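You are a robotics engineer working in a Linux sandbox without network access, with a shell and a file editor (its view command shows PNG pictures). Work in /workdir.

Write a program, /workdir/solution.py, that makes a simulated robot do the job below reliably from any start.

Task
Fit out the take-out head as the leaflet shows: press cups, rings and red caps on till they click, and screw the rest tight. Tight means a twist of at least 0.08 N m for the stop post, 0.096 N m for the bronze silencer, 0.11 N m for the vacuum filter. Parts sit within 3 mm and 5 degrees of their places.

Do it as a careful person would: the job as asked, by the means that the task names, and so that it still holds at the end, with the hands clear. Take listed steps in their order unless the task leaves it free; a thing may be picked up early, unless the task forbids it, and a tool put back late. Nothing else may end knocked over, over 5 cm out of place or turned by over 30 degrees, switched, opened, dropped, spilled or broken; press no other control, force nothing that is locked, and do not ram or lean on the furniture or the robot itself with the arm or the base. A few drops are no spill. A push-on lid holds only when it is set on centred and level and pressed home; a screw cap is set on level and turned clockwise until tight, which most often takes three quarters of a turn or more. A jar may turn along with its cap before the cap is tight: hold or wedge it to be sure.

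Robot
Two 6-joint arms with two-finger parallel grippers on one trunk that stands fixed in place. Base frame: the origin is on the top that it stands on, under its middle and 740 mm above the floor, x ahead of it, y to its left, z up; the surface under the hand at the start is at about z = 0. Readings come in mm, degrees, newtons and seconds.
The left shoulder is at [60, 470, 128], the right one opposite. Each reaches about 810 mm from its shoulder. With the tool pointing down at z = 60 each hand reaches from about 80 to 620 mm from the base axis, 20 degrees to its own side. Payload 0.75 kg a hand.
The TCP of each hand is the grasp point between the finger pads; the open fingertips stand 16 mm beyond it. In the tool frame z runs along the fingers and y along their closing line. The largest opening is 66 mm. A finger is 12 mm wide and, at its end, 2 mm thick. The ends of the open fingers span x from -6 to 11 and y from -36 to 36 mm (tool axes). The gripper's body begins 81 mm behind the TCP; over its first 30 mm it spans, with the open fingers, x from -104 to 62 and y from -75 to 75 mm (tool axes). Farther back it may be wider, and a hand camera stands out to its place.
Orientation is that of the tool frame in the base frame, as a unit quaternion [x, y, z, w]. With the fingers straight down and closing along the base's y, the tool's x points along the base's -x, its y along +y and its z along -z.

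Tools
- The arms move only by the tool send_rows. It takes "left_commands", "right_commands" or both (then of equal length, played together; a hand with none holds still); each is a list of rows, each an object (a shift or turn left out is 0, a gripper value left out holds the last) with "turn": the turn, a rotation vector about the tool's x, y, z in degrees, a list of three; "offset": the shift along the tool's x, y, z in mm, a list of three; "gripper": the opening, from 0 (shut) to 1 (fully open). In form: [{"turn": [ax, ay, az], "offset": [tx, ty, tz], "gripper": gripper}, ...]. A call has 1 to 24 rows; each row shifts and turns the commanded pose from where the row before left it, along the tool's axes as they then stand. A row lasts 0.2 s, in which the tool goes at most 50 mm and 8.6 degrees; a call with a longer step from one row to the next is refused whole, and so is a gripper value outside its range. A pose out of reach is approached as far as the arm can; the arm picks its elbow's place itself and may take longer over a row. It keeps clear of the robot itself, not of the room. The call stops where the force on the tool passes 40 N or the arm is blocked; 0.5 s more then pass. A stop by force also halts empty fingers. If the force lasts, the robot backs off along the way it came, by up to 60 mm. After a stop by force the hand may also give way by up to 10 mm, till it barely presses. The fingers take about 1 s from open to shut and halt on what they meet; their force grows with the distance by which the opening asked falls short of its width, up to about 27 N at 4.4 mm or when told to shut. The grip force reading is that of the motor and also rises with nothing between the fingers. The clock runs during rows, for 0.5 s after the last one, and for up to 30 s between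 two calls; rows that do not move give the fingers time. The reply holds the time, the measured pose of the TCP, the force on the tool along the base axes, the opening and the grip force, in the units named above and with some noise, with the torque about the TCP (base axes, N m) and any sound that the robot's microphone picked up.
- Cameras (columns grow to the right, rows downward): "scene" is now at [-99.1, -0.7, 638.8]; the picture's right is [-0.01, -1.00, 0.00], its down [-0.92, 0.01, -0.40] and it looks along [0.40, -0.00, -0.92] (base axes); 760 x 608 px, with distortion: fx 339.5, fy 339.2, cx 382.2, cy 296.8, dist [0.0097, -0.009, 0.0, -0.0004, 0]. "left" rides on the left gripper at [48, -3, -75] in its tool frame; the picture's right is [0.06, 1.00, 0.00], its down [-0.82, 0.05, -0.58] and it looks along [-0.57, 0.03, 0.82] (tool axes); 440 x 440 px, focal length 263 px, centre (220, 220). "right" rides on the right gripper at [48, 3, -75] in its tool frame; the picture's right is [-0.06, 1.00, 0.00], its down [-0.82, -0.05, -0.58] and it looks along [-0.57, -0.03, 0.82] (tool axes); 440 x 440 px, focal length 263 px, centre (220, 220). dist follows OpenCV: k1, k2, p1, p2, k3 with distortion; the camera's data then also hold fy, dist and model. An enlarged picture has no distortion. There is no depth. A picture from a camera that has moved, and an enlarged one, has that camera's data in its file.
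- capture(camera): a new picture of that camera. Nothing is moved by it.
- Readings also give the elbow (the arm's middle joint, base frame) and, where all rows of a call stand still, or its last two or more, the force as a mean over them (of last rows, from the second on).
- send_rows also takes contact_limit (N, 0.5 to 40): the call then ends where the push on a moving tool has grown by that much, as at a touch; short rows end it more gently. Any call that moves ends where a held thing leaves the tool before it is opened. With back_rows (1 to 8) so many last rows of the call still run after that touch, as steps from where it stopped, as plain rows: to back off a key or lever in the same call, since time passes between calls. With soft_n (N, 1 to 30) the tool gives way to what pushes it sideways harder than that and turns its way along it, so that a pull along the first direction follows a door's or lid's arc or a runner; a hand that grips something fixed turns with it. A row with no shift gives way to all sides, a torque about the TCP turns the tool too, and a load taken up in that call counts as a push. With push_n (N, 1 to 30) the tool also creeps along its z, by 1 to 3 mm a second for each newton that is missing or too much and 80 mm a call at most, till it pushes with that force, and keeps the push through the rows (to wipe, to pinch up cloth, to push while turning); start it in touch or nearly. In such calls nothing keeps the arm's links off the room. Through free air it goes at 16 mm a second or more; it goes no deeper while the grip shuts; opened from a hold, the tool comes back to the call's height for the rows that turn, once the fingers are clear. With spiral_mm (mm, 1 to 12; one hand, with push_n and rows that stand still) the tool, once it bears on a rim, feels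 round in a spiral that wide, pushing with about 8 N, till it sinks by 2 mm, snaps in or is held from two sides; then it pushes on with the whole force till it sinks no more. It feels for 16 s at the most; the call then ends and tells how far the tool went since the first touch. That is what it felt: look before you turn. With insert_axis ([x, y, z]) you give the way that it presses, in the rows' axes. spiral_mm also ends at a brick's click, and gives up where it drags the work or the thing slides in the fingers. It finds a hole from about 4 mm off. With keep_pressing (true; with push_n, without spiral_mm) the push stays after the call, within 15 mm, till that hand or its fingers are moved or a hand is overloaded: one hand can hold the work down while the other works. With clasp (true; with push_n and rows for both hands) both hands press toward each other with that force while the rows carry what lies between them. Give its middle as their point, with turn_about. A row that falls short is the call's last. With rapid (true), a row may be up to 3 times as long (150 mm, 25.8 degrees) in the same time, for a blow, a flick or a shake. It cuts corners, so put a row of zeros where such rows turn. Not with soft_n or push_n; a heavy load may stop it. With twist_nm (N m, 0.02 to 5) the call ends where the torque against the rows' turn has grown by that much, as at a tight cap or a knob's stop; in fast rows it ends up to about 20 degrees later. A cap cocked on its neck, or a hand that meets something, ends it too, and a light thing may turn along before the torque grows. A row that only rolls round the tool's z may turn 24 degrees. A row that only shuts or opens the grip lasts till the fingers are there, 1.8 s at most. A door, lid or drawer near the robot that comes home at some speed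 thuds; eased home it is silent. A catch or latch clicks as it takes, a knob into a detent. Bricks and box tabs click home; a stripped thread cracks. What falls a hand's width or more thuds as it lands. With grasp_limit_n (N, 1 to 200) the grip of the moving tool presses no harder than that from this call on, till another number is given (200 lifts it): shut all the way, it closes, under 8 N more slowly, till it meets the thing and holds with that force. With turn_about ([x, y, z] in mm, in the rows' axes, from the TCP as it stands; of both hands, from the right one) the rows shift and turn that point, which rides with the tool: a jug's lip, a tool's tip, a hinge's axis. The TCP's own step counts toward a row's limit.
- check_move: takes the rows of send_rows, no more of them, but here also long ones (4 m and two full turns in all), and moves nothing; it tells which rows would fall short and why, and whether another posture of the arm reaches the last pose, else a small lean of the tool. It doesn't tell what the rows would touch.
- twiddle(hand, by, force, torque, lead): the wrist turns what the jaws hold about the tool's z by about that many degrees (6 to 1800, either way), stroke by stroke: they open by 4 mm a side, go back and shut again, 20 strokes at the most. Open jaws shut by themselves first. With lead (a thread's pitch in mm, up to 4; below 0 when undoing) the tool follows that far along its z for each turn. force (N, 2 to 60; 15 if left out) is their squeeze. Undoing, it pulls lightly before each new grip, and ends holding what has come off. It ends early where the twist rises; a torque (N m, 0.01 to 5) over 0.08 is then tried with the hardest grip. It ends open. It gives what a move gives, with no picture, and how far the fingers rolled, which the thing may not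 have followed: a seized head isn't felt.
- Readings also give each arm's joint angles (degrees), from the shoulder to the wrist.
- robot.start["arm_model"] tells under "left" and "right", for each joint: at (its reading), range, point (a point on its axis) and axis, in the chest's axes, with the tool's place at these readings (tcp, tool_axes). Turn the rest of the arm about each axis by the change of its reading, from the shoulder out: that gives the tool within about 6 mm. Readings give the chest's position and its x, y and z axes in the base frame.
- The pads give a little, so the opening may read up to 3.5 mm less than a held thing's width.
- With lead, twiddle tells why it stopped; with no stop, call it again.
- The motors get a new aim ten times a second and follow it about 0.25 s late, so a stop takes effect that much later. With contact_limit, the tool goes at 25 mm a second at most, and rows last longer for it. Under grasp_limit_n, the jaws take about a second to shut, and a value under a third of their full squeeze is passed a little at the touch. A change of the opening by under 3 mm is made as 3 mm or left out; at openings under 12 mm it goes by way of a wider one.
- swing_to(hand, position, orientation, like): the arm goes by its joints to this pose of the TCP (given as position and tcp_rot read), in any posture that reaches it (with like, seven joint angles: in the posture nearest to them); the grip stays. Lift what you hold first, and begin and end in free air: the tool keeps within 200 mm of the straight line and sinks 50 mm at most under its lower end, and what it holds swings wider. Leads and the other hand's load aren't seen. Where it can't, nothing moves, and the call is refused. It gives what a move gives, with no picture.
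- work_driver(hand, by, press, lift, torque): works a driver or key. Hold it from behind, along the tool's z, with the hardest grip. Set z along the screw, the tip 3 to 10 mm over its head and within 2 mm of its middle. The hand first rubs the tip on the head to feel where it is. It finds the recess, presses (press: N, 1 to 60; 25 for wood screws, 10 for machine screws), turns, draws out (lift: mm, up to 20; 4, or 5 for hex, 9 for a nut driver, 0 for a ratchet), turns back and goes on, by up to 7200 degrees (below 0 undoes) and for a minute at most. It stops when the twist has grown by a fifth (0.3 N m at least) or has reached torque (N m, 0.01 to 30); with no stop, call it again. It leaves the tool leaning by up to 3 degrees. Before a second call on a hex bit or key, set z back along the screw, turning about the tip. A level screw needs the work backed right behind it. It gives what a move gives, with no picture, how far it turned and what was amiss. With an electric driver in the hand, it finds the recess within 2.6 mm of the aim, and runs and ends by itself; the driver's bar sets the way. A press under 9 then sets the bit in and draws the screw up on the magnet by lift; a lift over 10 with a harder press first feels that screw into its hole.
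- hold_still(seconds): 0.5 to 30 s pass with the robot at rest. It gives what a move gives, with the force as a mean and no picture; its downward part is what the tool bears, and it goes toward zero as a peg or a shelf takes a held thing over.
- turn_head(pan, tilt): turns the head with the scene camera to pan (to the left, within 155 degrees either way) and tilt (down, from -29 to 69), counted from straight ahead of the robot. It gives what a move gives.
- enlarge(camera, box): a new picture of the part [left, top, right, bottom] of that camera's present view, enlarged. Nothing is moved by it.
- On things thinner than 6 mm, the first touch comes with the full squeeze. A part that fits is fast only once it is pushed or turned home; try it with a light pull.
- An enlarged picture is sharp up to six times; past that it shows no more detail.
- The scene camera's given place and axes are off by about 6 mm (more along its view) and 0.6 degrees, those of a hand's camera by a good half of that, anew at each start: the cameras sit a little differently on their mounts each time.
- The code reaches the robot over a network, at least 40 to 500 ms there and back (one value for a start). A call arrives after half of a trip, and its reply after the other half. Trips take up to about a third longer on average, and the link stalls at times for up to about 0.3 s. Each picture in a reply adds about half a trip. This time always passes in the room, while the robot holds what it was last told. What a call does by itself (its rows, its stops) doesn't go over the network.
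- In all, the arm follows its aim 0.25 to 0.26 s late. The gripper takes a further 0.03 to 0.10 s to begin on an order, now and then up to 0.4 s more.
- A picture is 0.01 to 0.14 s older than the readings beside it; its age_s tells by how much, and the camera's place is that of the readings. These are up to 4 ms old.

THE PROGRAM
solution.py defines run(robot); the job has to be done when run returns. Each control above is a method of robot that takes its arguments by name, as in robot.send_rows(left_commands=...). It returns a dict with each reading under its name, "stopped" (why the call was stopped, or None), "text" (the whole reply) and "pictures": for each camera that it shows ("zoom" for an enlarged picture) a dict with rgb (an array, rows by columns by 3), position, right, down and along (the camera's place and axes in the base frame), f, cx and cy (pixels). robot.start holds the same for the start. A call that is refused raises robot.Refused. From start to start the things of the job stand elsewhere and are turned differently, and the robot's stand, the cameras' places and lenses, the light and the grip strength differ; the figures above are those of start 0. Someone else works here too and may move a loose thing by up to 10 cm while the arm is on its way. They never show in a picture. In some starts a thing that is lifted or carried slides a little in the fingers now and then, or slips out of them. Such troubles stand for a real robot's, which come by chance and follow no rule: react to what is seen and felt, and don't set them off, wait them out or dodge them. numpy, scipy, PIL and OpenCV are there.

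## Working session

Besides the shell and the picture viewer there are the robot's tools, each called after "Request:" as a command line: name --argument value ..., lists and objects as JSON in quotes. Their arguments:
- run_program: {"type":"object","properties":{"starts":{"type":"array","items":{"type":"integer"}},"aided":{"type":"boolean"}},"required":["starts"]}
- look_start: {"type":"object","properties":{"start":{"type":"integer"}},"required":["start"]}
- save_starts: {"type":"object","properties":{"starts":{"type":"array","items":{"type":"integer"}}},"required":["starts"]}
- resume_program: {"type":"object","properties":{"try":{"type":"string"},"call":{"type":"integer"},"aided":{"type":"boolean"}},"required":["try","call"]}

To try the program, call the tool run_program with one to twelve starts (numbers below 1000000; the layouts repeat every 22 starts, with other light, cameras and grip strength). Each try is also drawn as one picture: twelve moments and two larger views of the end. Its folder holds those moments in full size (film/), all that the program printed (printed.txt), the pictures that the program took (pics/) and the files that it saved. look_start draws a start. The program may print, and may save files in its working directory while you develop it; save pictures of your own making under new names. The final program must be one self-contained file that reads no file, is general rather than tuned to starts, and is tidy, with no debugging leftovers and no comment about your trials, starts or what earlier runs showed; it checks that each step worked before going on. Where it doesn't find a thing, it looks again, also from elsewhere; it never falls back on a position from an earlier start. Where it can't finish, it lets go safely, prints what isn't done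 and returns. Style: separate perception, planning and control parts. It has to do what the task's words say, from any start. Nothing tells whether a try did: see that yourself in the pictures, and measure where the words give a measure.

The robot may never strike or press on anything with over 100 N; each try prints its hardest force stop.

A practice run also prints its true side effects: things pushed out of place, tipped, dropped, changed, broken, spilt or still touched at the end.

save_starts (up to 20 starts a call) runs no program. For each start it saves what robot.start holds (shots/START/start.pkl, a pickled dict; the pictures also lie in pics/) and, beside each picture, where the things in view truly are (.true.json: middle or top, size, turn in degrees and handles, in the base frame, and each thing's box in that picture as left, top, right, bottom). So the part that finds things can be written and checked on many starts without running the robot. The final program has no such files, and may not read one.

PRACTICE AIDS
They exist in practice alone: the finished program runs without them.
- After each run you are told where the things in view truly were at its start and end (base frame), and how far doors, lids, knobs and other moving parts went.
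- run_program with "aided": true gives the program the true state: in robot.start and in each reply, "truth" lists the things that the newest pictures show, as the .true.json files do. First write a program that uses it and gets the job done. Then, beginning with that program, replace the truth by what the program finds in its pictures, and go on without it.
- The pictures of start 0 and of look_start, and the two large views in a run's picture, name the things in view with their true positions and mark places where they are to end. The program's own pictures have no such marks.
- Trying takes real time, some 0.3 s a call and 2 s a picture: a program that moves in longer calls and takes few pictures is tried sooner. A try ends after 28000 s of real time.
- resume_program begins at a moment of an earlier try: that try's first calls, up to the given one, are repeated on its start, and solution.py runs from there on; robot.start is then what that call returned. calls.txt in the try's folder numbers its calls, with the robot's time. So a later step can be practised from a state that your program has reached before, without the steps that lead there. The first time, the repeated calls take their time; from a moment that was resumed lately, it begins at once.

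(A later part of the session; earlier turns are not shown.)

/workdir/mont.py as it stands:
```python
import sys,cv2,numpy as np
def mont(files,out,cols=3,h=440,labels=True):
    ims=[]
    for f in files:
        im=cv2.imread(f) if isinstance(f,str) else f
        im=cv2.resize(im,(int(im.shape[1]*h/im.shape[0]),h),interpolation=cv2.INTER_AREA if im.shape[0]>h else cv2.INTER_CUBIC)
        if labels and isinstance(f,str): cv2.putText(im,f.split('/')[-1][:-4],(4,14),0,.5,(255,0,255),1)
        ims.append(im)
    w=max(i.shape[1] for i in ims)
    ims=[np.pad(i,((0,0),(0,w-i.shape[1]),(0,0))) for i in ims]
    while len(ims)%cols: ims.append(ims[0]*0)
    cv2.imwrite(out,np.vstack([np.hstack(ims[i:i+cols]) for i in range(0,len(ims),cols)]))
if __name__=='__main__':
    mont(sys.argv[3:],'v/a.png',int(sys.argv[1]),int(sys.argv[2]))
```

```bash
cd /workdir && cat src/a_geom.py src/b_things.py
```

```text
"""Fits out the take-out head: cups, rings and caps are pressed on, the rest is screwed tight.

The file has four parts: the models of the things and of the arms, perception, planning and control.
Lengths are in mm and angles in degrees; a frame is a 4 x 4 matrix.
"""
from dataclasses import dataclass, field

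import cv2
import numpy as np
from scipy.spatial.transform import Rotation

# ======================================================================================================
# Geometry
# ======================================================================================================

inv = np.linalg.inv
norm = np.linalg.norm


def frame(position=(0, 0, 0), turn=(0, 0, 0)):
    """The frame with this origin and rotation vector."""
    result = np.eye(4)
    result[:3, :3] = cv2.Rodrigues(np.radians(np.array(turn, float)))[0]
    result[:3, 3] = position
    return result


def frame_of(axes, position):
    result = np.eye(4)
    result[:3, :3] = Rotation.from_matrix(axes).as_matrix()
    result[:3, 3] = position
    return result


def nudge(step):
    """The frame for a six-vector of shift and turn."""
    return frame(step[:3], step[3:])


def step_of(pose):
    return np.r_[pose[:3, 3], Rotation.from_matrix(pose[:3, :3]).as_rotvec(degrees=True)]


def carry(pose, points):
    return np.asarray(points, float) @ pose[:3, :3].T + pose[:3, 3]


def raised(pose, height):
    return frame((0, 0, height)) @ pose


def between(start, end, share):
    pose = start @ frame(turn=step_of(inv(start) @ end)[3:] * share)
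    pose[:3, 3] = start[:3, 3] + (end[:3, 3] - start[:3, 3]) * share
    return pose


def pointing_down(position, yaw):
    """The tool with its fingers down; at yaw 0 they close along y and the camera looks ahead."""
    return frame(position, (0, 0, yaw)) @ np.diag([-1.0, 1, -1, 1])


def yaw_of(tool):
    return np.degrees(np.arctan2(-tool[0, 1], tool[1, 1]))


def wrapped(angle):
    return (angle + 180) % 360 - 180


def unit(vectors):
    return vectors / np.maximum(norm(vectors, axis=-1, keepdims=True), 1e-9)


class Chain:
    """The six joints of an arm."""
    JOINTS = [0, 1, 3, 4, 5, 6]

    def __init__(self, model, chest):
        self.rest = np.array(model['at'])[self.JOINTS]
        self.limits = np.array(model['range'])[self.JOINTS]
        self.points = carry(chest, np.array(model['point'])[self.JOINTS])
        self.axes = unit(np.array(model['axis'])[self.JOINTS]) @ chest[:3, :3].T
        self.tool = chest @ frame_of(np.array(model['tool_axes']).T, model['tcp'])
        self.shoulder = self.points[1]

    def solve(self, angles):
        """The tool's frame, its Jacobian (mm and degrees for each degree) and the joints' places."""
        pose, axes, points = np.eye(4), [], []
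        for axis, point, angle in zip(self.axes, self.points, angles - self.rest):
            axes.append(pose[:3, :3] @ axis)
            points.append(carry(pose, point))
            link = frame(turn=axis * angle)
            link[:3, 3] = point - link[:3, :3] @ point
            pose = pose @ link
        pose, axes, points = pose @ self.tool, np.array(axes), np.array(points)
        return pose, np.vstack([np.radians(np.cross(axes, pose[:3, 3] - points).T), axes.T]), points

    def forward(self, angles):
        return self.solve(angles)[0]

    def inverse(self, goal, angles):
        """The joint angles for this tool frame that lie nearest to the given ones."""
        angles = np.array(angles, float)
        for _ in range(30):
            pose, jacobian, _ = self.solve(angles)
            miss = np.r_[goal[:3, 3] - pose[:3, 3], step_of(goal @ inv(pose))[3:]]
            change = np.linalg.solve(jacobian, miss)
            angles += change * min(1, 25 / max(abs(change).max(), 1e-9))
            if abs(change).max() < 1e-3:
                break
        return angles


# ======================================================================================================
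# The things of the job
# ======================================================================================================

def ramp(value, low, high):
    return np.clip((value - low) / (high - low), 0, 1)


# Each colour tells from 0 to 1 how well a tone fits it. A tone is log(r / g), log(b / g) and brightness.

def green(red, blue, light):
    return (ramp(-(red + blue) / 2, 0.06, 0.11) * ramp(-red, 0.02, 0.08) * ramp(blue, -0.55, -0.4)
            * ramp(-blue, -0.04, 0.03) * ramp(light, 15, 28))


def pale(red, blue, light):
    return ramp(abs(red + blue) / 2, 0.13, 0.08) * ramp(abs(red - blue), 0.35, 0.25) * ramp(light, 55, 80)


def dark(red, blue, light):
    return ramp(light, 85, 62) * ramp(np.hypot(red, blue), 0.5, 0.3) * ramp(-(red + blue) / 2 * light, 8, 4)


def grey(red, blue, light):
    return ramp(abs(red + blue) / 2, 0.15, 0.09) * ramp(abs(red - blue), 0.4, 0.3)


def cup_blue(red, blue, light):
    return ramp(blue - red, 0.55, 0.85) * ramp(blue, 0.2, 0.35)


def cap_red(red, blue, light):
    return ramp(red, 0.5, 0.7) * ramp(blue, -0.5, -0.35)


def brass(red, blue, light):
    return ramp(-blue, 0.33, 0.5) * ramp(red, -0.05, 0.08)


def bronze(red, blue, light):
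    return brass(red, blue, light) * ramp(-blue, 1.4, 1.15)


def yellow(red, blue, light):
    return ramp(-blue, 0.85, 1.15) * ramp(red, -0.05, 0.08)


def dark_or_brass(red, blue, light):
    return np.maximum(dark(red, blue, light), brass(red, blue, light))


def mirroring_brass(red, blue, light):
    return ramp(-blue, 0.35, 0.5) * ramp(red - blue, 0.25, 0.4)


@dataclass
class Edges:
    """Points on a body's outline with their outward normals, and the colours expected on either side."""
    points: np.ndarray
    normals: np.ndarray
    inside: object = None
    outside: object = None

    def where(self, keep):
        return Edges(self.points[keep], self.normals[keep], self.inside, self.outside)


def edges_along(points, tangents, outwards, eye, inside=None, outside=None):
    normals = unit(np.cross(tangents, eye - points))
    return Edges(points, normals * np.sign((normals * outwards).sum(1))[:, None], inside, outside)


class Solid:
    """A body turned about z, given by (radius, height) pairs from its foot up.

    Creases are circles that show on it. The foot is a height and the colour below it, None if that is
    no use for finding it. The bore is the radius and height of a hole through it.
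    """

    def __init__(self, profile, colour=None, creases=(), foot=(-1, None), bore=None):
        self.profile, self.colour = np.array(profile, float), colour
        self.creases, self.foot, self.bore = creases, foot, bore
        self.radius, self.height = self.profile.max(0)
        self.levels = np.union1d(self.profile[:, 1], np.linspace(self.profile[0, 1], self.height, 30))

    def radius_at(self, heights):
        return np.interp(heights, self.profile[:, 1], self.profile[:, 0], left=-9, right=-9)

    def hides(self, points, eye, margin, or_behind=False):
        """Whether the body, grown by the margin, lies on the way from each point to the eye."""
        rays = eye - points
        at_levels = (self.levels - points[:, 2:]) / np.where(abs(rays[:, 2:]) < 1e-6, 1e-6, rays[:, 2:])
        nearest = -(points[:, :2] * rays[:, :2]).sum(1) / np.maximum((rays[:, :2] ** 2).sum(1), 1e-6)
        shares = np.c_[at_levels, nearest]
        radii = np.c_[np.tile(self.radius_at(self.levels), (len(points), 1)),
                      self.radius_at(points[:, 2] + nearest * rays[:, 2])]
        hit = np.hypot(points[:, :1] + shares * rays[:, :1], points[:, 1:2] + shares * rays[:, 1:2]) < radii + margin
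        return (hit if or_behind else hit & (shares > 2e-3)).any(1)

    @staticmethod
    def circle(radius, height, spacing):
        angles = np.linspace(0, 2 * np.pi, max(12, int(2 * np.pi * radius / spacing)), endpoint=False)
        outwards = np.c_[np.cos(angles), np.sin(angles), 0 * angles]
        return outwards * radius + (0, 0, height), np.cross((0, 0, 1), outwards), outwards

    def silhouette(self, eye, spacing):
        pieces = []
        for radius, height in self.profile:
            points, tangents, _ = self.circle(radius, height, spacing)
            pieces.append((points, tangents, points - (0, 0, (self.height + self.profile[0, 1]) / 2)))
        for (low_r, low_z), (high_r, high_z) in zip(self.profile, self.profile[1:]):
            if high_z - low_z < 0.8:
                continue
            cosine = (low_r - (low_r - high_r) / (high_z - low_z) * (eye[2] - low_z)) / max(norm(eye[:2]), 1e-6)
            count = max(1, int((high_z - low_z) / spacing))
            for side in (1, -1) if abs(cosine) < 1 else ():
                angle = np.arctan2(eye[1], eye[0]) + side * np.arccos(cosine)
                outward = np.array([np.cos(angle), np.sin(angle), 0])
                along = outward * (high_r - low_r) + (0, 0, high_z - low_z)
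                points = outward * low_r + (0, 0, low_z) + np.outer((np.arange(count) + 0.5) / count, along)
                pieces.append((points, np.tile(along, (count, 1)), np.tile(outward, (count, 1))))
        edges = edges_along(*map(np.vstack, zip(*pieces)), eye, self.colour)
        return edges.where(~self.hides(edges.points, eye, -0.04, or_behind=True))

    def outline(self, eye, spacing):
        """All edges that show from the eye's place."""
        silhouette = self.silhouette(eye, spacing)
        low = silhouette.points[:, 2] < self.foot[0]
        found = [silhouette.where(~low)]
        if self.foot[1]:
            found.append(Edges(silhouette.points[low], silhouette.normals[low], self.foot[1]))
        for crease in self.creases:
            edges = edges_along(*self.circle(*crease, spacing), eye)
            found.append(edges.where(~self.hides(edges.points, eye, -0.3)))
        if self.bore and abs(eye[2] - self.height / 2) > self.height + 0.6 * norm(eye[:2]):
            radius, top = self.bore
            mouth = top if eye[2] > 0 else 0
            for height in (0, top):
                edges = edges_along(*self.circle(radius, height, spacing), eye)
                crossing = edges.points + (eye - edges.points) * (mouth - height) / (eye[2] - height)
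                found.append(edges.where(norm(crossing[:, :2], axis=1) < radius + 0.01))
        return found

    def hull(self):
        return np.vstack([self.circle(radius, height, 4)[0] for radius, height in self.profile])


@dataclass(eq=False)
class Kind:
    name: str
    solid: Solid
    mark: object        # the colour by which it is found
    pin: Solid          # what it goes on
    seat: float         # height of its foot when it is home
    entry: float        # how far above its seat it first meets its pin
    hold: float         # height of the fingertips above its foot in a grasp
    twist: float = 0.0  # N m that make it tight; 0 for a part that is pressed on
    squash: float = 1.0  # its width in a full grip as a share of its free width


PLATE_TOP, PLATE_BOTTOM, PLATE_HALF = 32.0, 20.0, np.array([55.6, 139.45])

CUP = Kind('suction cup', Solid([(8.5, 0), (8.5, 11), (10.5, 13.5), (7.5, 16), (10.5, 18.5), (7.5, 20), (11, 25)],
                                cup_blue, [(11, 25)]),
           cup_blue, Solid([(4, 39), (4, 48), (2.7, 50)], brass), seat=39, entry=11, hold=5, squash=0.7)
RING = Kind('centring ring', Solid([(19.5, 0), (19.5, 35.5), (19, 36)], pale, foot=(7, None), bore=(14.3, 33)),
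            pale, Solid([(14, 32), (14, 37.7), (12.7, 39)]), seat=32, entry=7, hold=17)
CAP = Kind('blanking cap', Solid([(7.5, 0), (7.5, 7), (7.75, 7.3), (7.75, 17), (7.5, 17.3), (7.5, 19), (6.5, 20)],
                                 cap_red, [(6.5, 20)]),
           cap_red, Solid([(3, 32), (3, 41), (1.7, 43)]), seat=32, entry=11, hold=8)
SILENCER = Kind('bronze silencer', Solid([(11, 0), (11, 7), (10, 7.3), (10, 22), (7.6, 36), (5.7, 38)],
                                         brass, [(5.7, 38), (10, 7.2)], foot=(7.5, mirroring_brass)),
                bronze, Solid([(4, 32), (4, 38), (3, 40)], brass), seat=32, entry=8, hold=13, twist=0.096)
FILTER = Kind('vacuum filter', Solid([(15, 0), (15.2, 9.5), (14.5, 10), (14.5, 36), (12, 40)],
                                     brass, [(12, 40), (14.6, 10)], foot=(10.5, dark_or_brass)),
              yellow, Solid([(6, 32), (6, 38), (5, 40)], brass), seat=32, entry=8, hold=14, twist=0.11)
POST = Kind('stop post', Solid([(9.5, 0), (9.5, 19), (9.75, 19.3), (9.75, 38), (9.5, 38.3), (9.5, 40), (8, 42)],
                               dark, [(8, 42)]),
            dark, Solid([(3, 32), (3, 38), (2, 40)]), seat=32, entry=8, hold=13, twist=0.08)
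KINDS = (CUP, RING, CAP, SILENCER, FILTER, POST)


@dataclass(eq=False)
class Site:
    """A place on the plate, in the plate's frame: x toward the row of pins, y along the rows."""
    kind: Kind
    x: float
    y: float
    filled: bool = False
    done: bool = False

    @property
    def base(self):
        return np.array([self.x, self.y, 0.0])

    @property
    def seat(self):
        return frame((self.x, self.y, self.kind.seat))


def leaflet_sites():
    """The places in the order of the leaflet's steps."""
    return ([Site(kind, -28, y) for kind in (CUP, RING) for y in (-102, -34, 34, 102)]
            + [Site(CAP, 36, -22), Site(CAP, 36, 22), Site(SILENCER, 36, -72), Site(FILTER, 36, 70),
               Site(POST, 36, -124), Site(POST, 36, 124)])


@dataclass(eq=False)
class Part:
    """A loose part; its frame has the origin in its foot and z along its axis."""
    kind: Kind
    pose: np.ndarray
    quality: float = 1.0

    @property
    def middle(self):
        return carry(self.pose, (0, 0, self.kind.solid.height / 2))

    @property
    def upright(self):
        return self.pose[2, 2] > 0.9


LEAFLET_HALF, LEAFLET_TOP, LEAFLET_DEPTH = 210, np.array([142, 0, 265]), 193
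POLE_FOOT = Solid([(48.5, 0), (48.5, 55)], grey)
POLE_BLOCKS, POLE_RADIUS = ((50, 68), (36, 112)), 16   # radius and top of each block
POLE_ENDS = np.array([(0, 0, 105), (-110, 0, 600.0)])


def box_points(xs, ys, zs):
    return np.stack(np.meshgrid(xs, ys, zs), -1).reshape(-1, 3).astype(float)


def plate_solids(sites):
    """The pins and fitted parts that show on the plate, each with its place."""
    ringed = {site.y for site in sites if site.kind is RING and site.filled}
    return [(site.kind.solid, site.seat[:3, 3]) if site.filled else (site.kind.pin, site.base)
            for site in sites if not (site.kind is CUP and site.y in ringed)]


def plate_outline(sites, eye, spacing):
    solids = plate_solids(sites)
    rim = []
    for axis, side in ((0, 1), (0, -1), (1, 1), (1, -1)):
        outward, along, length = np.eye(3)[axis] * side, np.eye(3)[1 - axis], PLATE_HALF[1 - axis] - 4
        if eye @ outward < PLATE_HALF[axis] - 3:
            points = outward * PLATE_HALF[axis] + (0, 0, PLATE_TOP) + np.outer(np.arange(-length, length, 2 * spacing), along)
            rim.append(edges_along(points, along, outward, eye, grey, green))
    groups = [(None, edges) for edges in rim]
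    for index, (solid, place) in enumerate(solids):
        for edges in solid.outline(eye - place, spacing):
            edges.points = edges.points + place
            groups.append((index, edges.where(edges.points[:, 2] > place[2] + solid.profile[0, 1] + 0.5)))
    points = np.vstack([edges.points for _, edges in groups])
    owners = np.concatenate([np.full(len(edges.points), -1 if owner is None else owner) for owner, edges in groups])
    hidden = np.zeros(len(points), bool)
    for index, (solid, place) in enumerate(solids):
        near = (owners != index) & (norm((points - place)[:, :2], axis=1) < solid.radius + 2 * solid.height)
        hidden[near] |= solid.hides(points[near] - place, eye - place, 1.0)
    cuts = np.cumsum([len(edges.points) for _, edges in groups])[:-1]
    return [edges.where(~gone) for (_, edges), gone in zip(groups, np.split(hidden, cuts))]


def finger_outline(opening, eye):
    """The edges of both fingers that stand out in a hand camera's picture, in the tool frame."""
    found = []
    for side in (1, -1):
        near, far, outer, near_root, far_root = (np.array([x, side * (opening / 2 + y), z]) for x, y, z in (
            (8.5, -0.1, 14.85), (-1.25, -0.1, 14.9), (8.5, 1.35, 14.85), (14.2, 15.7, -15), (-12.35, 3.1, -15)))
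        for start, end, outward, count in ((near, far, -side, 6), (outer, near_root, side, 16), (far, far_root, -side, 16)):
            points = start + np.outer(np.linspace(0.15, 0.85, count), end - start)
            found.append(edges_along(points, end - start, np.array([0, outward, 0]), eye, dark))
    return found


def finger_hulls(opening):
    """Convex point sets in the tool frame that cover what the fingers hide from the hand's camera."""
    blade = [(9.5, -0.8, 16), (9.5, 2.5, 16), (-2.5, -0.8, 16), (-2.5, 2.5, 16), (-25, 5, -45), (22, 32, -45),
             (-25, 60, -45), (18, 4, -45), (-32, 6, -66), (18, 40, -60)]
    root = [(19, 14, -24), (19, 40, -30), (19, 60, -45), (-25, 6, -45), (-32, 6, -66), (18, 40, -60)]
    return [(np.array(points) + (0, opening / 2, 0)) * (1, side, 1) for points in (blade, root) for side in (1, -1)]


def plate_marks(sites, inset):
    """Points of the plate and of the table round it, with the colour that each should show and a weight."""
    def rim(grown, height):
        x, y = PLATE_HALF + grown
        return np.vstack([box_points((-x, x), np.linspace(-y, y, 12), height),
                          box_points(np.linspace(-x, x, 6), (-y, y), height)])

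    marks = [(rim(-inset, PLATE_TOP), grey, 1), (rim(inset, PLATE_TOP - 5), green, 1)]
    coloured = [(solid, place) for solid, place in plate_solids(sites) if solid.colour not in (None, pale)]
    return marks + [(solid.circle(0.6 * solid.radius, solid.height - 3, 9)[0] + place, solid.colour, 1 / len(coloured))
                    for solid, place in coloured]


def leaflet_marks():
    """The same for the leaflet, whose frame lies in the middle of its front edge with x pointing behind it."""
    up, ends = unit(LEAFLET_TOP), np.array([-LEAFLET_HALF, LEAFLET_HALF])
    edge, slope = box_points(0, np.linspace(*ends, 24), 0), np.outer(np.linspace(15, 280, 8), up)

    def sides(share):
        return np.vstack([slope + (0, end * share, 0) for end in ends])

    return [(edge + 8 * up, pale, 2), (edge - (10, 0, 0), green, 2), (sides(0.96), pale, 1), (sides(1.05), green, 1)]
```

```bash
cd /workdir && cat src/c_see.py; cat dev/dbg.py dev/replay.py dev/lib.py dev/sub.py
```

```text
# ======================================================================================================
# Perception
# ======================================================================================================

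class Picture:
    """An undistorted picture with its lens, and a mask of what can't be trusted in it."""

    def __init__(self, data):
        self.colours = cv2.GaussianBlur(np.asarray(data['rgb'], np.float32), (0, 0), 0.7)
        self.focal, self.centre = data['f'], np.array([data['cx'], data['cy']])
        self.size = np.array(self.colours.shape[1::-1])
        self.clear = np.ones(self.colours.shape[:2], np.float32)
        self.cast, self.maps = np.zeros(2), {}
        red, blue, light = self.tones(self.colours[::4, ::4])
        table = (green(red, blue, light) > 0.5) & (light > 50)
        if table.mean() > 0.02:
            self.cast = np.clip([np.median(red[table]) + 0.22, np.median(blue[table]) + 0.15], -0.08, 0.08)

    def tones(self, colours):
        logs = np.log(np.maximum(colours, 0) + 8)
        return logs[..., 0] - logs[..., 1] - self.cast[0], logs[..., 2] - logs[..., 1] - self.cast[1], colours.mean(-1)

    def project(self, points):
        return points[..., :2] / np.maximum(points[..., 2:], 1.0) * self.focal + self.centre

    @staticmethod
    def read(image, pixels, outside=0.0, how=cv2.INTER_LINEAR):
        """The image's values at a two-dimensional array of pixels."""
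        return cv2.remap(image, (np.clip(pixels, -9, 9999) - 0.5).astype(np.float32), None, how,
                         borderMode=cv2.BORDER_CONSTANT, borderValue=outside)

    def cover(self, points):
        """Masks the convex hull of these points of the camera's frame."""
        corners = cv2.convexHull(np.clip(self.project(points), -9999, 9999).astype(np.int32))
        cv2.fillConvexPoly(self.clear, corners, 0.0)
        cv2.polylines(self.clear, [corners], True, 0.0, 5)

    def map_of(self, colour):
        if colour not in self.maps:
            self.maps[colour] = colour(*self.tones(self.colours)).astype(np.float32)
        return self.maps[colour] * self.clear

    def shows(self, point, margin):
        pixel = self.project(point)
        return (pixel > margin).all() and (pixel < self.size - margin).all()

    def find_edges(self, pose, edges, reach, masked):
        """Searches along the normals. Gives the shifts in mm, whether found, whether in view, and mm a pixel."""
        points, normals = carry(pose, edges.points), edges.normals @ pose[:3, :3].T
        pixels = self.project(points)
        slope = (self.project(points + 0.01 * normals) - pixels) * 100
        grain = 1 / np.maximum(norm(slope, axis=1), 1e-3)
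        reach = np.clip(reach / np.median(grain), 2.0, 30.0)
        steps = np.arange(-np.ceil(reach) - 3, np.ceil(reach) + 3.1, 0.5)
        lines = pixels[:, None] + steps[None, :, None] * unit(slope)[:, None]
        shown = (points[:, 2] > 20) & (pixels > 4).all(1) & (pixels < self.size - 4).all(1)
        colours = self.read(self.colours, np.clip(lines, 2, self.size - 2), how=cv2.INTER_CUBIC)
        change = norm(colours[:, 2:] - colours[:, :-2], axis=2)
        before, strength, after = change[:, 4:-6], change[:, 5:-5], change[:, 6:-4]
        score = np.where((strength >= before) & (strength > after) & (strength > 5), strength / (strength + 25), 0)
        if edges.inside is not None:
            tones = self.tones(colours)
            inside = edges.inside(*tones)
            outside = edges.outside(*tones) if edges.outside else 1 - inside
            if edges.inside is pale:
                outside = 0.5 + outside / 2
            gate = inside[:, 1:-11] * outside[:, 11:-1]
            score *= gate * (gate > 0.2)
        if masked or edges.inside in (dark, dark_or_brass):
            clear = self.read(self.clear, lines) > 0.9
            score *= clear[:, 3:-9] & clear[:, 9:-3]
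            shown &= clear[:, len(steps) // 2 - 3] & clear[:, len(steps) // 2 + 3]
        steps = steps[6:-6]
        best = np.arange(len(points)), (score * np.exp(-(steps / reach) ** 2)).argmax(1)
        bend = np.minimum(before[best] - 2 * strength[best] + after[best], -1e-6)
        shifts = (steps[best[1]] + 0.25 * (before[best] - after[best]) / bend) * grain
        return shifts, shown & (score[best] > 0), shown, grain


@dataclass
class Fit:
    pose: np.ndarray          # the body in the camera's frame
    information: np.ndarray   # what the edges alone tell about a step from that pose
    pull: np.ndarray          # information times the step that they ask for
    width: float              # the body's scale along its y
    support: float            # the share of its silhouette in view that lies on edges
    length: float             # mm of silhouette that lie on edges


def align(pictures, outline, pose, spread, reaches, masked=True, width=1.0, width_spread=1e-4):
    """Moves a body's outline onto the edges in pictures from one viewpoint.

    The outline is a function of the eye's place; spread is the covariance of a step of the body's pose.
    The last picture is the sharpest and serves wherever it shows the body.
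    """
    prior = np.diag(np.r_[np.zeros(6), width_spread ** -2])
    prior[:6, :6] = inv(spread)
    state, fit = np.zeros(7), Fit(pose, np.zeros((6, 6)), np.zeros(6), width, 0.0, 0.0)
    for reach in reaches:
        current, scale = pose @ nudge(state[:6]), np.array([1, width + state[6], 1])
        eye = inv(current)[:3, 3]
        spacing = np.clip(3 * norm(eye) / pictures[-1].focal, 1.0, 2.5)
        rows, shifts, noise, on_edge, in_view = [], [], [], 0, 0
        for edges in outline(eye / scale, spacing):
            edges = Edges(edges.points * scale, unit(edges.normals / scale), edges.inside, edges.outside)
            for picture in reversed(pictures):
                if not len(edges.points):
                    break
                shift, found, shown, grain = picture.find_edges(current, edges, reach, masked)
                points, normals = edges.points[found], edges.normals[found]
                rows.append(np.c_[normals, np.radians(np.cross(points, normals)), points[:, 1] * normals[:, 1]])
                shifts.append(shift[found])
                noise.append((0.1 + 0.35 * grain[found]) * (1 if edges.inside else 1.5))
                if edges.inside:
                    on_edge += (found & (abs(shift) < 0.3 + 0.9 * grain)).sum()
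                    in_view += shown.sum()
                edges = edges.where(~shown)
        if not on_edge and not sum(map(len, shifts)):
            return fit
        rows, shifts, noise, step = np.vstack(rows), np.concatenate(shifts), np.concatenate(noise), np.zeros(7)
        for _ in range(4):
            tolerance = np.maximum(1.5 * noise, reach / 4)
            weights = spacing / 4 / noise ** 2 / (1 + ((shifts - rows @ step) / tolerance) ** 2) ** 2
            information, pull = rows.T @ (rows * weights[:, None]), rows.T @ (weights * shifts)
            step = np.linalg.solve(information + prior, pull - prior @ state)
        refined = current @ nudge(step[:6])
        state = np.r_[step_of(inv(pose) @ refined), state[6] + step[6]]
        fit = Fit(refined, information[:6, :6], (pull - information @ step)[:6], width + state[6],
                  on_edge / max(in_view, 1), on_edge * spacing)
    return fit


def spread_of(*deviations):
    return np.diag(np.square(deviations))


def about(span, step):
    return np.arange(-(span // step), span // step + 1) * step


def scan(picture, pose, marks, shifts, turns=((0, 0, 0),)):
    """Scores a body's marks for each shift and turn of its pose. Gives the scores and these steps."""
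    maps = {colour: picture.map_of(colour) for _, colour, _ in marks}
    moved = (shifts @ pose[:3, :3].T).astype(np.float32)[:, None]
    scores, steps = [], []
    for turn in turns:
        turned = pose @ frame(turn=turn)
        scores.append(sum(
            weight * picture.read(maps[colour], picture.project(carry(turned, points).astype(np.float32) + moved)).mean(1)
            for points, colour, weight in marks))
        steps.append(np.c_[shifts, np.tile(turn, (len(shifts), 1))])
    return np.concatenate(scores) / sum(max(weight, 0) for _, _, weight in marks), np.vstack(steps)


def best_pose(picture, pose, marks, shifts, turns=((0, 0, 0),)):
    scores, steps = scan(picture, pose, marks, shifts, turns)
    return scores.max(), pose @ nudge(steps[scores.argmax()])


def silhouette_marks(solid, pose, margin):
    """Marks just inside and just outside a body that has this pose in the camera's frame."""
    marks = []
    for edges in solid.outline(inv(pose)[:3, 3], 2.5):
        if edges.inside and len(edges.points):
            marks += [(edges.points - margin * edges.normals, edges.inside, len(edges.points)),
                      (edges.points + margin * edges.normals, edges.inside, -len(edges.points))]
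    return marks


def resting_poses(solid):
    """The ways in which a part can rest round the origin: on its foot, on its head or on its side."""
    middle = frame((0, 0, -solid.height / 2))
    lying = [frame((0, 0, solid.radius), (0, 0, yaw)) @ frame(turn=(0, -90, 0)) @ middle for yaw in range(0, 360, 20)]
    return [np.eye(4), frame((0, 0, solid.height), (0, 180, 0))] + lying


def fit_resting(pictures, camera, kind, pose):
    """Fits a part that rests near this pose. Gives None if it isn't there."""
    standing = abs(pose[2, 2]) > 0.7
    spread = spread_of(5, 5, 1, 0.3, 0.3, 0.01) if standing else spread_of(1, 5, 5, 10, 3, 0.01)
    fit = align(pictures, kind.solid.outline, inv(camera) @ pose, spread, (4, 2.5, 1.5, 1, 0.7))
    if fit.support < 0.55 or fit.length < 1.2 * (kind.solid.radius + kind.solid.height):
        return None
    return Part(kind, camera @ fit.pose, fit.support)


def part_near(pictures, camera, kind, place):
    """The part of this kind that rests near the place, or None."""
    picture = [p for p in pictures if p is pictures[0] or p.shows(carry(inv(camera), place), 40)][-1]
    margin = max(1.2, norm(camera[:3, 3] - place) / picture.focal * 1.6)
    shifts, guesses = box_points(about(14, 2), about(14, 2), 0), []
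    for rest in resting_poses(kind.solid):
        pose = inv(camera) @ frame(place) @ rest
        score, pose = best_pose(picture, pose, silhouette_marks(kind.solid, pose, margin), shifts @ rest[:3, :3])
        guesses.append((score + (0.06 if rest[2, 2] > 0.9 else 0), camera @ pose))
        if guesses[0][0] > 0.92:
            break
    guesses.sort(key=lambda guess: -guess[0])
    parts = [fit_resting(pictures, camera, kind, pose) for score, pose in guesses[:4] if score > 0.4]
    parts = [part for part in parts if part and part.quality > (0.65 if part.upright else 0.82)]
    return max(parts, key=lambda part: part.quality + 0.05 * part.upright, default=None)


def parts_among(pictures, camera, kind, places):
    """The parts of this kind that rest at any of these places."""
    solid = kind.solid
    rough = [(solid.circle(0.8 * solid.radius, 0.6 * solid.height, 9)[0], kind.mark, 1),
             (solid.circle(1.3 * np.hypot(solid.radius, solid.height / 2) + 5, solid.height / 2, 9)[0], kind.mark, -1)]
    scores, found = scan(pictures[0], inv(camera), rough, places)[0], []
    for _ in range(10):
        if scores.max() < 0.35:
            break
        place = places[scores.argmax()]
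        scores[norm(places - place, axis=1) < 1.5 * solid.radius + 8] = 0
        found.append(part_near(pictures, camera, kind, place))
    return list(filter(None, found))


def without_doubles(parts):
    """Of parts that overlap, keeps the one that explains most."""
    kept = []
    for part in sorted(parts, key=lambda part: -part.quality ** 2 * part.kind.solid.radius ** 0.5):
        if all(norm((part.middle - other.middle)[:2]) > 0.9 * (part.kind.solid.radius + other.kind.solid.radius)
               for other in kept):
            kept.append(part)
    return kept


import pickle, time, functools, traceback
np.set_printoptions(precision=2, suppress=True, linewidth=250)
LOG = []; TRACE = []; STATE = {}
def tr(*a): TRACE.append(' '.join(str(x) for x in a))
class Recorder:
    def __init__(s, robot): s._r = robot; s.start = robot.start; s.Refused = robot.Refused; LOG.append(('start', {}, robot.start))
    def __getattr__(s, name):
        def call(**kw):
            r = getattr(s._r, name)(**kw); LOG.append((name, kw, r))
            if name == 'send_rows':
                t = [l for l in r['text'].split('\n') if not l.startswith(('left', 'right', 'chest', 'head ', 't:', 'stops so', 'truth'))]
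                if t: tr('      >> #%d' % (len(LOG) - 1), r['stopped'], t)
            if 'truth' in r: STATE['truth'] = r['truth']
            return r
        return call
def wrap(cls, name, before=None, after=None):
    f = getattr(cls, name) if cls else globals()[name]
    @functools.wraps(f)
    def g(*a, **k):
        if before: tr('#%d' % len(LOG), name, before(*a, **k))
        r = f(*a, **k)
        if after: tr('   #%d' % (len(LOG) - 1), name, after(r, *a, **k))
        return r
    setattr(cls, name, g) if cls else globals().__setitem__(name, g)
FITS = []
_align = align
def align(pictures, outline, pose, *a, **k):
    f = _align(pictures, outline, pose, *a, **k); FITS.append((len(LOG) - 1, pictures, outline, pose, f)); del FITS[:-STATE.get('keep', 3)]; return f
def lastfit():
    _, _, _, p, f = FITS[-1]; return 'sup %.2f len %.0f w %.2f step %s' % (f.support, f.length, f.width, step_of(inv(p) @ f.pose))
def pp(p): return '%s%s q%.2f %s' % (p.kind.name.split()[1], '' if p.upright else '(LY %.1f)' % p.pose[2, 2], p.quality, p.middle.round(1))
wrap(Job, 'fit', before=lambda j, s: '=========== %s %s t=%.0f' % (s.kind.name, (s.x, s.y), [e[2]['t'] for e in LOG if 't' in e[2]][-1]))
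wrap(Job, 'pick', before=lambda j, a, p: a.side + ' ' + pp(p), after=lambda r, j, a, p: 'w %.1f held %s' % (a.opening, a.held.pose[:3, 3]))
wrap(Job, 'set_down', before=lambda j, a, p: '%s %s' % (a.side, p))
wrap(Job, 'reachable', after=lambda r, j, a, o, t: '%s clr %.1f rank %d' % (tuple(map(float, r)), [x for x in o if x[:2] == r][0][2], [x[:2] for x in o].index(r)))
wrap(None, 'plan_stroke', after=lambda r, *a: r)
wrap(None, 'plan_route', after=lambda r, room, ch, sh, s, g: 'n %d clr %.0f to %s' % (len(r), room.clearance(tools_at(ch, r), sh).min(), g.round()))
wrap(Eyes, 'survey', after=lambda r, e: 'plate %s leaflet %s\n      %s' % (e.calibration.state[30:], None if e.leaflet is None else step_of(e.leaflet)[[0, 1, 5]], '\n      '.join(map(pp, e.parts))))
wrap(Eyes, 'sight_plate', after=lambda r, e, v, *a, **k: '%s %s %s plate %s %s' % (v.camera, r, lastfit(), e.calibration.state[30:], e.calibration.offsets(v.camera) if v.camera != 'scene' else ''))
wrap(Eyes, 'sight_fingers', after=lambda r, e, v, *a: lastfit())
wrap(Eyes, 'sight_around', after=lambda r, e, v, p: '%s moved %s n=%d' % (pp(r), r.middle - p.middle, len(e.parts)))
wrap(Eyes, 'sight_again', after=lambda r, e, v, p: pp(r) + ' ' + lastfit())
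wrap(Eyes, 'sight_held', after=lambda r, e, v, a: 'foot %s pivot %.1f %s' % (a.held.pose[:3, 3], pivot_of(a.held), lastfit()))
wrap(Eyes, 'sight_fitted', after=lambda r, e, v, s: 'gap %s %s' % (r, lastfit()))
wrap(Arm, 'settle', after=lambda r, a, g, *b, **k: 'miss %s drift %s' % (a.tool[:3, 3] - g[:3, 3], a.drift))
wrap(Arm, 'bear', after=lambda r, a, g, **k: '%s %s F %s w %.1f' % (k, a.tool[:3, 3] - g[:3, 3], LOG[-1][2][a.side + '_force'], a.opening))
wrap(Arm, 'roll', after=lambda r, a, g, **k: '%.0f roll %.0f tz %.2f z %.1f w %.1f' % (g, a.stance[3], a.twist, a.tool[2, 3], a.opening))
_print = print
def print(*a): tr('PRINT', *a); _print(*a)
_run = run
def run(robot):
    t = time.process_time()
    try: _run(Recorder(robot))
    except Exception:
        tr(traceback.format_exc()); raise
    finally:
        _print('cpu %.0f s' % (time.process_time() - t))
        if not STATE.get('replay'):
            open('trace.txt', 'w').write('\n'.join(TRACE) + '\n'); pickle.dump(LOG, open('log.pkl', 'wb'))
wrap(Eyes, 'sight_pole', after=lambda r, e, v: lastfit())
exec(open('/workdir/dev/lib.py').read())
exec(open('/workdir/dev/dbg.py').read()); STATE['replay']=True
class Done(Exception): pass
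class Replay:
    class Refused(Exception): pass
    def __init__(s,run,upto=10**9): s.L=pickle.load(open(f'/workdir/runs/{run}/log.pkl','rb')); s.start=s.L[0][2]; s.i=0; s.upto=upto
    def __getattr__(s,name):
        def call(**kw):
            s.i+=1
            if s.i>=len(s.L) or s.i>s.upto or s.L[s.i][0]!=name: raise Done((s.i,name))
            return s.L[s.i][2]
        return call
def replay(run,upto=10**9):
    del LOG[:]; del TRACE[:]; j=Job(Recorder(Replay(run,upto)))
    try: j.do()
    except Done as e: _print('replay ends',e)
    return j
def crop(im,pic,point,half,sc=2):
    u,v=(pic.project(point)*sc).astype(int); im=np.pad(im,((half,half),(half,half),(0,0))); return im[max(v,0):max(v,0)+2*half,max(u,0):max(u,0)+2*half]
import sys,glob,pickle,json,time
sys.path.insert(0,'/workdir')
for _f in sorted(glob.glob('/workdir/src/*.py')): exec(compile(open(_f).read(),_f,'exec'),globals())
import mont
np.set_printoptions(precision=2, suppress=True, linewidth=200)
def given(p): return frame_of(np.array([p['right'],p['down'],p['along']]).T,p['position'])
def draw(pic,pose,outline,width=1.,sc=2,im=None,mask=True,col=None):
    if im is None:
        im=np.clip(pic.colours[...,::-1]**.8*3.0,0,255).astype(np.uint8)
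        if mask: im[cv2.morphologyEx((pic.clear>0).astype(np.uint8),cv2.MORPH_GRADIENT,np.ones((2,2)))>0]=(255,255,0)
        im=cv2.resize(im,None,fx=sc,fy=sc,interpolation=cv2.INTER_CUBIC)
    s=np.array([1,width,1]); eye=inv(pose)[:3,3]
    for e in outline(eye/s,np.clip(3*norm(eye)/pic.focal,1,2.5)):
        for u,v in pic.project(carry(pose,e.points*s)):
            if abs(u)<4000 and abs(v)<4000: cv2.circle(im,(int((u*sc-.5)*8),int((v*sc-.5)*8)),9,col or ((255,0,255) if e.inside else (0,255,0)),-1,cv2.LINE_AA,3)
    return im
def sub(f,*pairs):
    s=open('/workdir/'+f).read()
    for a,b in pairs:
        assert s.count(a)==1,(f,s.count(a),a)
        s=s.replace(a,b)
    open('/workdir/'+f,'w').write(s)
def cut(f,a,b,new):
    s=open('/workdir/'+f).read(); i=s.index(a); j=s.index(b,i) if b else len(s)
    open('/workdir/'+f,'w').write(s[:i]+new+s[j:])
```

```bash
cd /workdir && cat src/d_eyes.py
```

```text
SIDES = ('left', 'right')


def camera_frame(data):
    return frame_of(np.array([data['right'], data['down'], data['along']]).T, data['position'])


@dataclass
class View:
    """Pictures from one viewpoint; for a hand's camera, with the arm's joint readings."""
    camera: str
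    pictures: list
    angles: np.ndarray = None

    def cover(self, points):
        for picture in self.pictures:
            picture.cover(points)


class Calibration:
    """Estimates the joints' offsets, the cameras' mounts and the plate's place from all fits together."""
    OFFSETS = {'left': slice(0, 6), 'right': slice(6, 12)}
    MOUNTS = {'left': slice(12, 18), 'right': slice(18, 24), 'scene': slice(24, 30)}
    PLATE = slice(30, 33)
    JITTER = spread_of(0.15, 0.15, 0.15, 0.05, 0.05, 0.05)

    def __init__(self, start):
        chest = frame_of(np.array(start['chest axes']).T, start['chest position'])
        self.chains = {side: Chain(start['arm_model'][side], chest) for side in SIDES}
        self.given = {name: camera_frame(start['pictures'][name]) for name in self.MOUNTS}
        for side in SIDES:
            self.given[side] = inv(self.chains[side].tool) @ self.given[side]
        self.state, self.prior_state, self.pending = np.zeros(33), np.zeros(33), []
        self.spread = self.prior_spread = spread_of(
            *[2.5] * 12, *[3, 3, 3, 0.35, 0.35, 0.35] * 2, 6, 6, 10, 0.6, 0.6, 0.6, 30, 30, 15)

    def offsets(self, side):
        return self.state[self.OFFSETS[side]]

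    def mount(self, name, state=None):
        return self.given[name] @ nudge((self.state if state is None else state)[self.MOUNTS[name]])

    def camera(self, view, state=None):
        state = self.state if state is None else state
        if view.camera == 'scene':
            return self.mount('scene', state)
        tool = self.chains[view.camera].forward(view.angles + state[self.OFFSETS[view.camera]])
        return tool @ self.mount(view.camera, state)

    def plate(self, state=None):
        x, y, yaw = (self.state if state is None else state)[self.PLATE]
        return frame((x, y, 0), (0, 0, yaw))

    def linearised(self, predict, pose, name):
        """The step from a pose to the predicted one, its Jacobian, and the spread that no state explains."""
        back = inv(pose)
        step = step_of(back @ predict(self.state))
        jacobian = np.array([step_of(back @ predict(self.state + change)) - step for change in np.eye(33) / 100]).T * 100
        by_camera = jacobian[:, self.MOUNTS[name]]
        return step, jacobian, by_camera @ self.JITTER @ by_camera.T

    def expect(self, predict, name):
        """The predicted pose of a body in a camera's frame, and its spread."""
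        pose = predict(self.state)
        _, jacobian, jitter = self.linearised(predict, pose, name)
        return pose, jacobian @ self.spread @ jacobian.T + 25 * jitter

    def add(self, predict, fit, name, doubt=0):
        """Takes in a fit of a body whose pose in a camera's frame is predicted from the state."""
        self.pending.append((predict, fit, name, doubt))
        for _ in range(4):
            information = inv(self.prior_spread)
            pull = information @ (self.prior_state - self.state)
            for predict, fit, name, doubt in self.pending:
                step, jacobian, jitter = self.linearised(predict, fit.pose, name)
                softening = inv(np.eye(6) + fit.information @ (jitter + doubt))
                information += jacobian.T @ softening @ fit.information @ jacobian
                pull += jacobian.T @ softening @ (fit.pull - fit.information @ step)
            change = np.linalg.solve(information, pull)
            self.state, self.spread = self.state + change, inv(information)
            if abs(change).max() < 0.1:
                break

    def loosen(self, plate_mm, side=None):
        """Closes the fits so far, and allows that the plate has slid and an arm has changed its posture."""
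        noise = np.zeros(33)
        noise[self.PLATE] = plate_mm, plate_mm, plate_mm / 2
        if side:
            noise[self.OFFSETS[side]] = 0.04
        self.spread = self.prior_spread = self.spread + spread_of(*noise)
        self.prior_state, self.pending = self.state.copy(), []

    def place_plate(self, pose):
        self.state[self.PLATE] = pose[0, 3], pose[1, 3], np.degrees(np.arctan2(pose[1, 0], pose[0, 0]))
        self.loosen(30)


class Mishap(Exception):
    """A step didn't work out."""


class Eyes:
    """Takes the pictures and keeps track of where everything is."""
    NEAR_HAND = [110, 90, 330, 310]

    def __init__(self, robot):
        self.robot, self.calibration = robot, Calibration(robot.start)
        self.sites, self.parts, self.leaflet = leaflet_sites(), [], None

    @property
    def plate(self):
        return self.calibration.plate()

    def shoot(self, camera, box=None):
        reply = self.robot.enlarge(camera=camera, box=box) if box else self.robot.capture(camera=camera)
        return next(iter(reply['pictures'].values()))

    def scene_view(self):
        """The whole table, and both halves of the area within reach enlarged."""
        whole = Picture(self.shoot('scene', [0, 0, *self.robot.start['pictures']['scene']['rgb'].shape[1::-1]]))
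        view, to_camera = View('scene', [whole]), inv(self.calibration.mount('scene'))
        for side in (1, -1):
            corners = whole.project(carry(to_camera, box_points((-70, 470), (-50 * side, 500 * side), 0)))
            box = np.clip([corners.min(0), corners.max(0)], 0, whole.size)
            view.pictures.append(Picture(self.shoot('scene', box.astype(int).ravel().tolist())))
        return view

    def hand_view(self, arm, wide=True, close=True, calibrate=False):
        """Pictures of an arm's camera with the fingers masked."""
        shots = [self.shoot(arm.side, box) for box, wanted in ((None, wide), (self.NEAR_HAND, close)) if wanted]
        arm.note_tool(camera_frame(shots[-1]) @ inv(self.calibration.given[arm.side]))
        view = View(arm.side, [Picture(shot) for shot in shots], arm.angles)
        if calibrate:
            self.sight_fingers(view, arm.opening)
        for hull in finger_hulls(arm.opening):
            view.cover(carry(inv(self.calibration.mount(arm.side)), hull))
        return view

    def sight_fingers(self, view, opening):
        """Corrects the camera's mount by where the fingers show."""
        def predict(state):
            return inv(self.calibration.mount(view.camera, state))

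        pose, spread = self.calibration.expect(predict, view.camera)
        fit = align(view.pictures, lambda eye, spacing: finger_outline(opening, eye), pose, spread, (8, 5, 3, 2, 1, 0.6))
        if fit.support > 0.6:
            self.calibration.add(predict, fit, view.camera)

    def sight_pole(self, view):
        """Corrects the scene camera's place by where the foot of the robot's pole shows."""
        def predict(state):
            return inv(self.calibration.mount('scene', state))

        pose, spread = self.calibration.expect(predict, 'scene')
        _, pose = best_pose(view.pictures[0], pose, silhouette_marks(POLE_FOOT, pose, 3), box_points(about(30, 2), about(30, 2), 0))
        fit = align(view.pictures, POLE_FOOT.outline, pose, spread, (4, 3, 2, 1.5))
        if fit.support > 0.55:
            self.calibration.add(predict, fit, 'scene', doubt=spread_of(1.5, 1, 15, 5, 5, 5))

    def sight_plate(self, view, lost=False):
        """Fits the plate and corrects the calibration by it. Tells whether that worked."""
        def predict(state):
            return inv(self.calibration.camera(view, state)) @ self.calibration.plate(state)

        def outline(eye, spacing):
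            return plate_outline(self.sites, eye, spacing)

        pose, spread = self.calibration.expect(predict, view.camera)
        fit = None if lost else align(view.pictures, outline, pose, spread, (5, 3, 2, 1.2, 0.8))
        if lost or fit.support < 0.7:
            shifts = box_points(about(44, 4), about(44, 4), about(16, 8) if lost else 0)
            _, pose = best_pose(view.pictures[0], pose, plate_marks(self.sites, 5), shifts, box_points(0, 0, about(14, 2)))
            spread = spread + spread_of(8, 8, 0.5, 0.2, 0.2, 3)
            fit = align(view.pictures, outline, pose, spread, (12, 8, 5, 3, 2, 1.2, 0.8))
        if fit.support < 0.55 or fit.length < 70:
            return False
        self.calibration.add(predict, fit, view.camera, spread_of(0.5, 0.5, 2, 0.3, 0.8, 0.1) * (view.camera == 'scene'))
        return True

    def find_plate(self, view):
        picture, camera = view.pictures[0], self.calibration.camera(view)
        _, rough = best_pose(picture, inv(camera), plate_marks(self.sites, 9)[:2],
                             box_points(np.arange(60, 400, 8), about(240, 8), 0), box_points(0, 0, about(90, 4)))
        _, pose = best_pose(picture, rough, plate_marks(self.sites, 5), box_points(about(12, 2), about(12, 2), 0),
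                            box_points(0, 0, np.r_[about(5, 1), about(5, 1) + 180]))
        self.calibration.place_plate(camera @ pose)
        if not self.sight_plate(view):
            raise Mishap('the plate is not to be seen')

    def find_leaflet(self, view):
        camera = self.calibration.camera(view)
        score, pose = best_pose(view.pictures[0], inv(camera), leaflet_marks(),
                                box_points(np.arange(200, 520, 6), about(400, 10), 0), box_points(0, 0, about(40, 2)))
        if score > 0.6:
            self.leaflet = camera @ pose

    def find_parts(self, view, places):
        """The loose parts that rest at any of these places, on the table or on the plate."""
        camera, plate = self.calibration.camera(view), self.plate
        to_camera = inv(camera)
        fixtures = [carry(plate, solid.hull() + place) for solid, place in plate_solids(self.sites)] + [POLE_FOOT.hull()]
        for points in fixtures:
            if carry(to_camera, points)[:, 2].min() > 10:
                view.cover(carry(to_camera, points))
        free = norm(places[:, :2], axis=1) > POLE_FOOT.radius + 5
        for chain in self.calibration.chains.values():
            free &= norm(places[:, :2] - chain.shoulder[:2], axis=1) > 95
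        if self.leaflet is not None:
            x, y, _ = carry(inv(self.leaflet), places).T
            free &= (x < -3) | (abs(y) > LEAFLET_HALF + x)
        on_plate = (abs(carry(inv(plate), places)[:, :2]) < PLATE_HALF).all(1)
        places = (places + np.outer(on_plate, (0, 0, PLATE_TOP)))[free]
        kinds = {site.kind for site in self.sites if not site.filled}
        found = [part for kind in KINDS if kind in kinds for part in parts_among(view.pictures, camera, kind, places)]
        return without_doubles(found)

    def survey(self):
        """Finds everything anew with the scene camera."""
        view = self.scene_view()
        if self.leaflet is None:
            self.sight_pole(view)
        self.find_plate(view)
        self.find_leaflet(view)
        found = self.find_parts(view, box_points(np.arange(-70, 600, 6), about(570, 6), 0))
        found.sort(key=lambda part: -part.quality - 0.1 * part.upright)
        self.parts = []
        for kind in KINDS:
            wanted = sum(site.kind is kind and not site.filled for site in self.sites)
            self.parts += [part for part in found if part.kind is kind][:wanted]

    def sight_around(self, view, part):
        """Finds the parts round this one anew, and gives it as it is now."""
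        camera = self.calibration.camera(view)
        places = part.middle * (1, 1, 0) + box_points(about(80, 4), about(80, 4), 0)
        seen = self.find_parts(view, places)
        for new in seen:
            self.parts = [old for old in self.parts if norm(old.middle - new.middle) > 1.5 * new.kind.solid.radius]
        same = [new for new in seen if new.kind is part.kind and norm(new.middle - part.middle) < 20]
        self.parts = [old for old in self.parts if old is not part] + seen
        if not same:
            raise Mishap(f'the {part.kind.name} is not where it was')
        return min(same, key=lambda new: norm(new.middle - part.middle))

    def sight_again(self, view, part):
        """Refines where a part rests."""
        seen = fit_resting(view.pictures, self.calibration.camera(view), part.kind, part.pose)
        if seen is None:
            raise Mishap(f'the {part.kind.name} is not between the fingers')
        part.pose = seen.pose
        return part

    def sight_held(self, view, arm):
        """Measures how the part sits in the fingers, and masks it."""
        kind, mount = arm.held.kind, self.calibration.mount(arm.side)

        def refined(pose, spread):
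            return align(view.pictures[-1:], kind.solid.outline, pose, spread, (3, 2, 1, 0.6, 0.6), masked=False,
                         width=kind.squash, width_spread=0.1 if kind.squash < 1 else 1e-4)

        fit = refined(inv(mount) @ arm.held.pose, spread_of(2, 0.5, 1.5, 1, 4, 0.01))
        if fit.support < 0.45:
            raise Mishap(f'the {kind.name} does not show in the fingers')
        arm.held.pose = mount @ fit.pose
        view.cover(carry(fit.pose, kind.solid.hull()))

    def sight_fitted(self, view, site):
        """How far a part stands above its seat, or None if it isn't on its pin."""
        site.filled = True
        self.sight_plate(view)
        seat = inv(self.calibration.camera(view)) @ self.plate @ site.seat
        fit = align(view.pictures, site.kind.solid.outline, seat, spread_of(0.3, 0.3, 5, 1, 1, 0.01), (5, 3, 2, 1.2, 0.8))
        site.filled = fit.support > 0.5
        return step_of(inv(seat) @ fit.pose)[2] if site.filled else None
```

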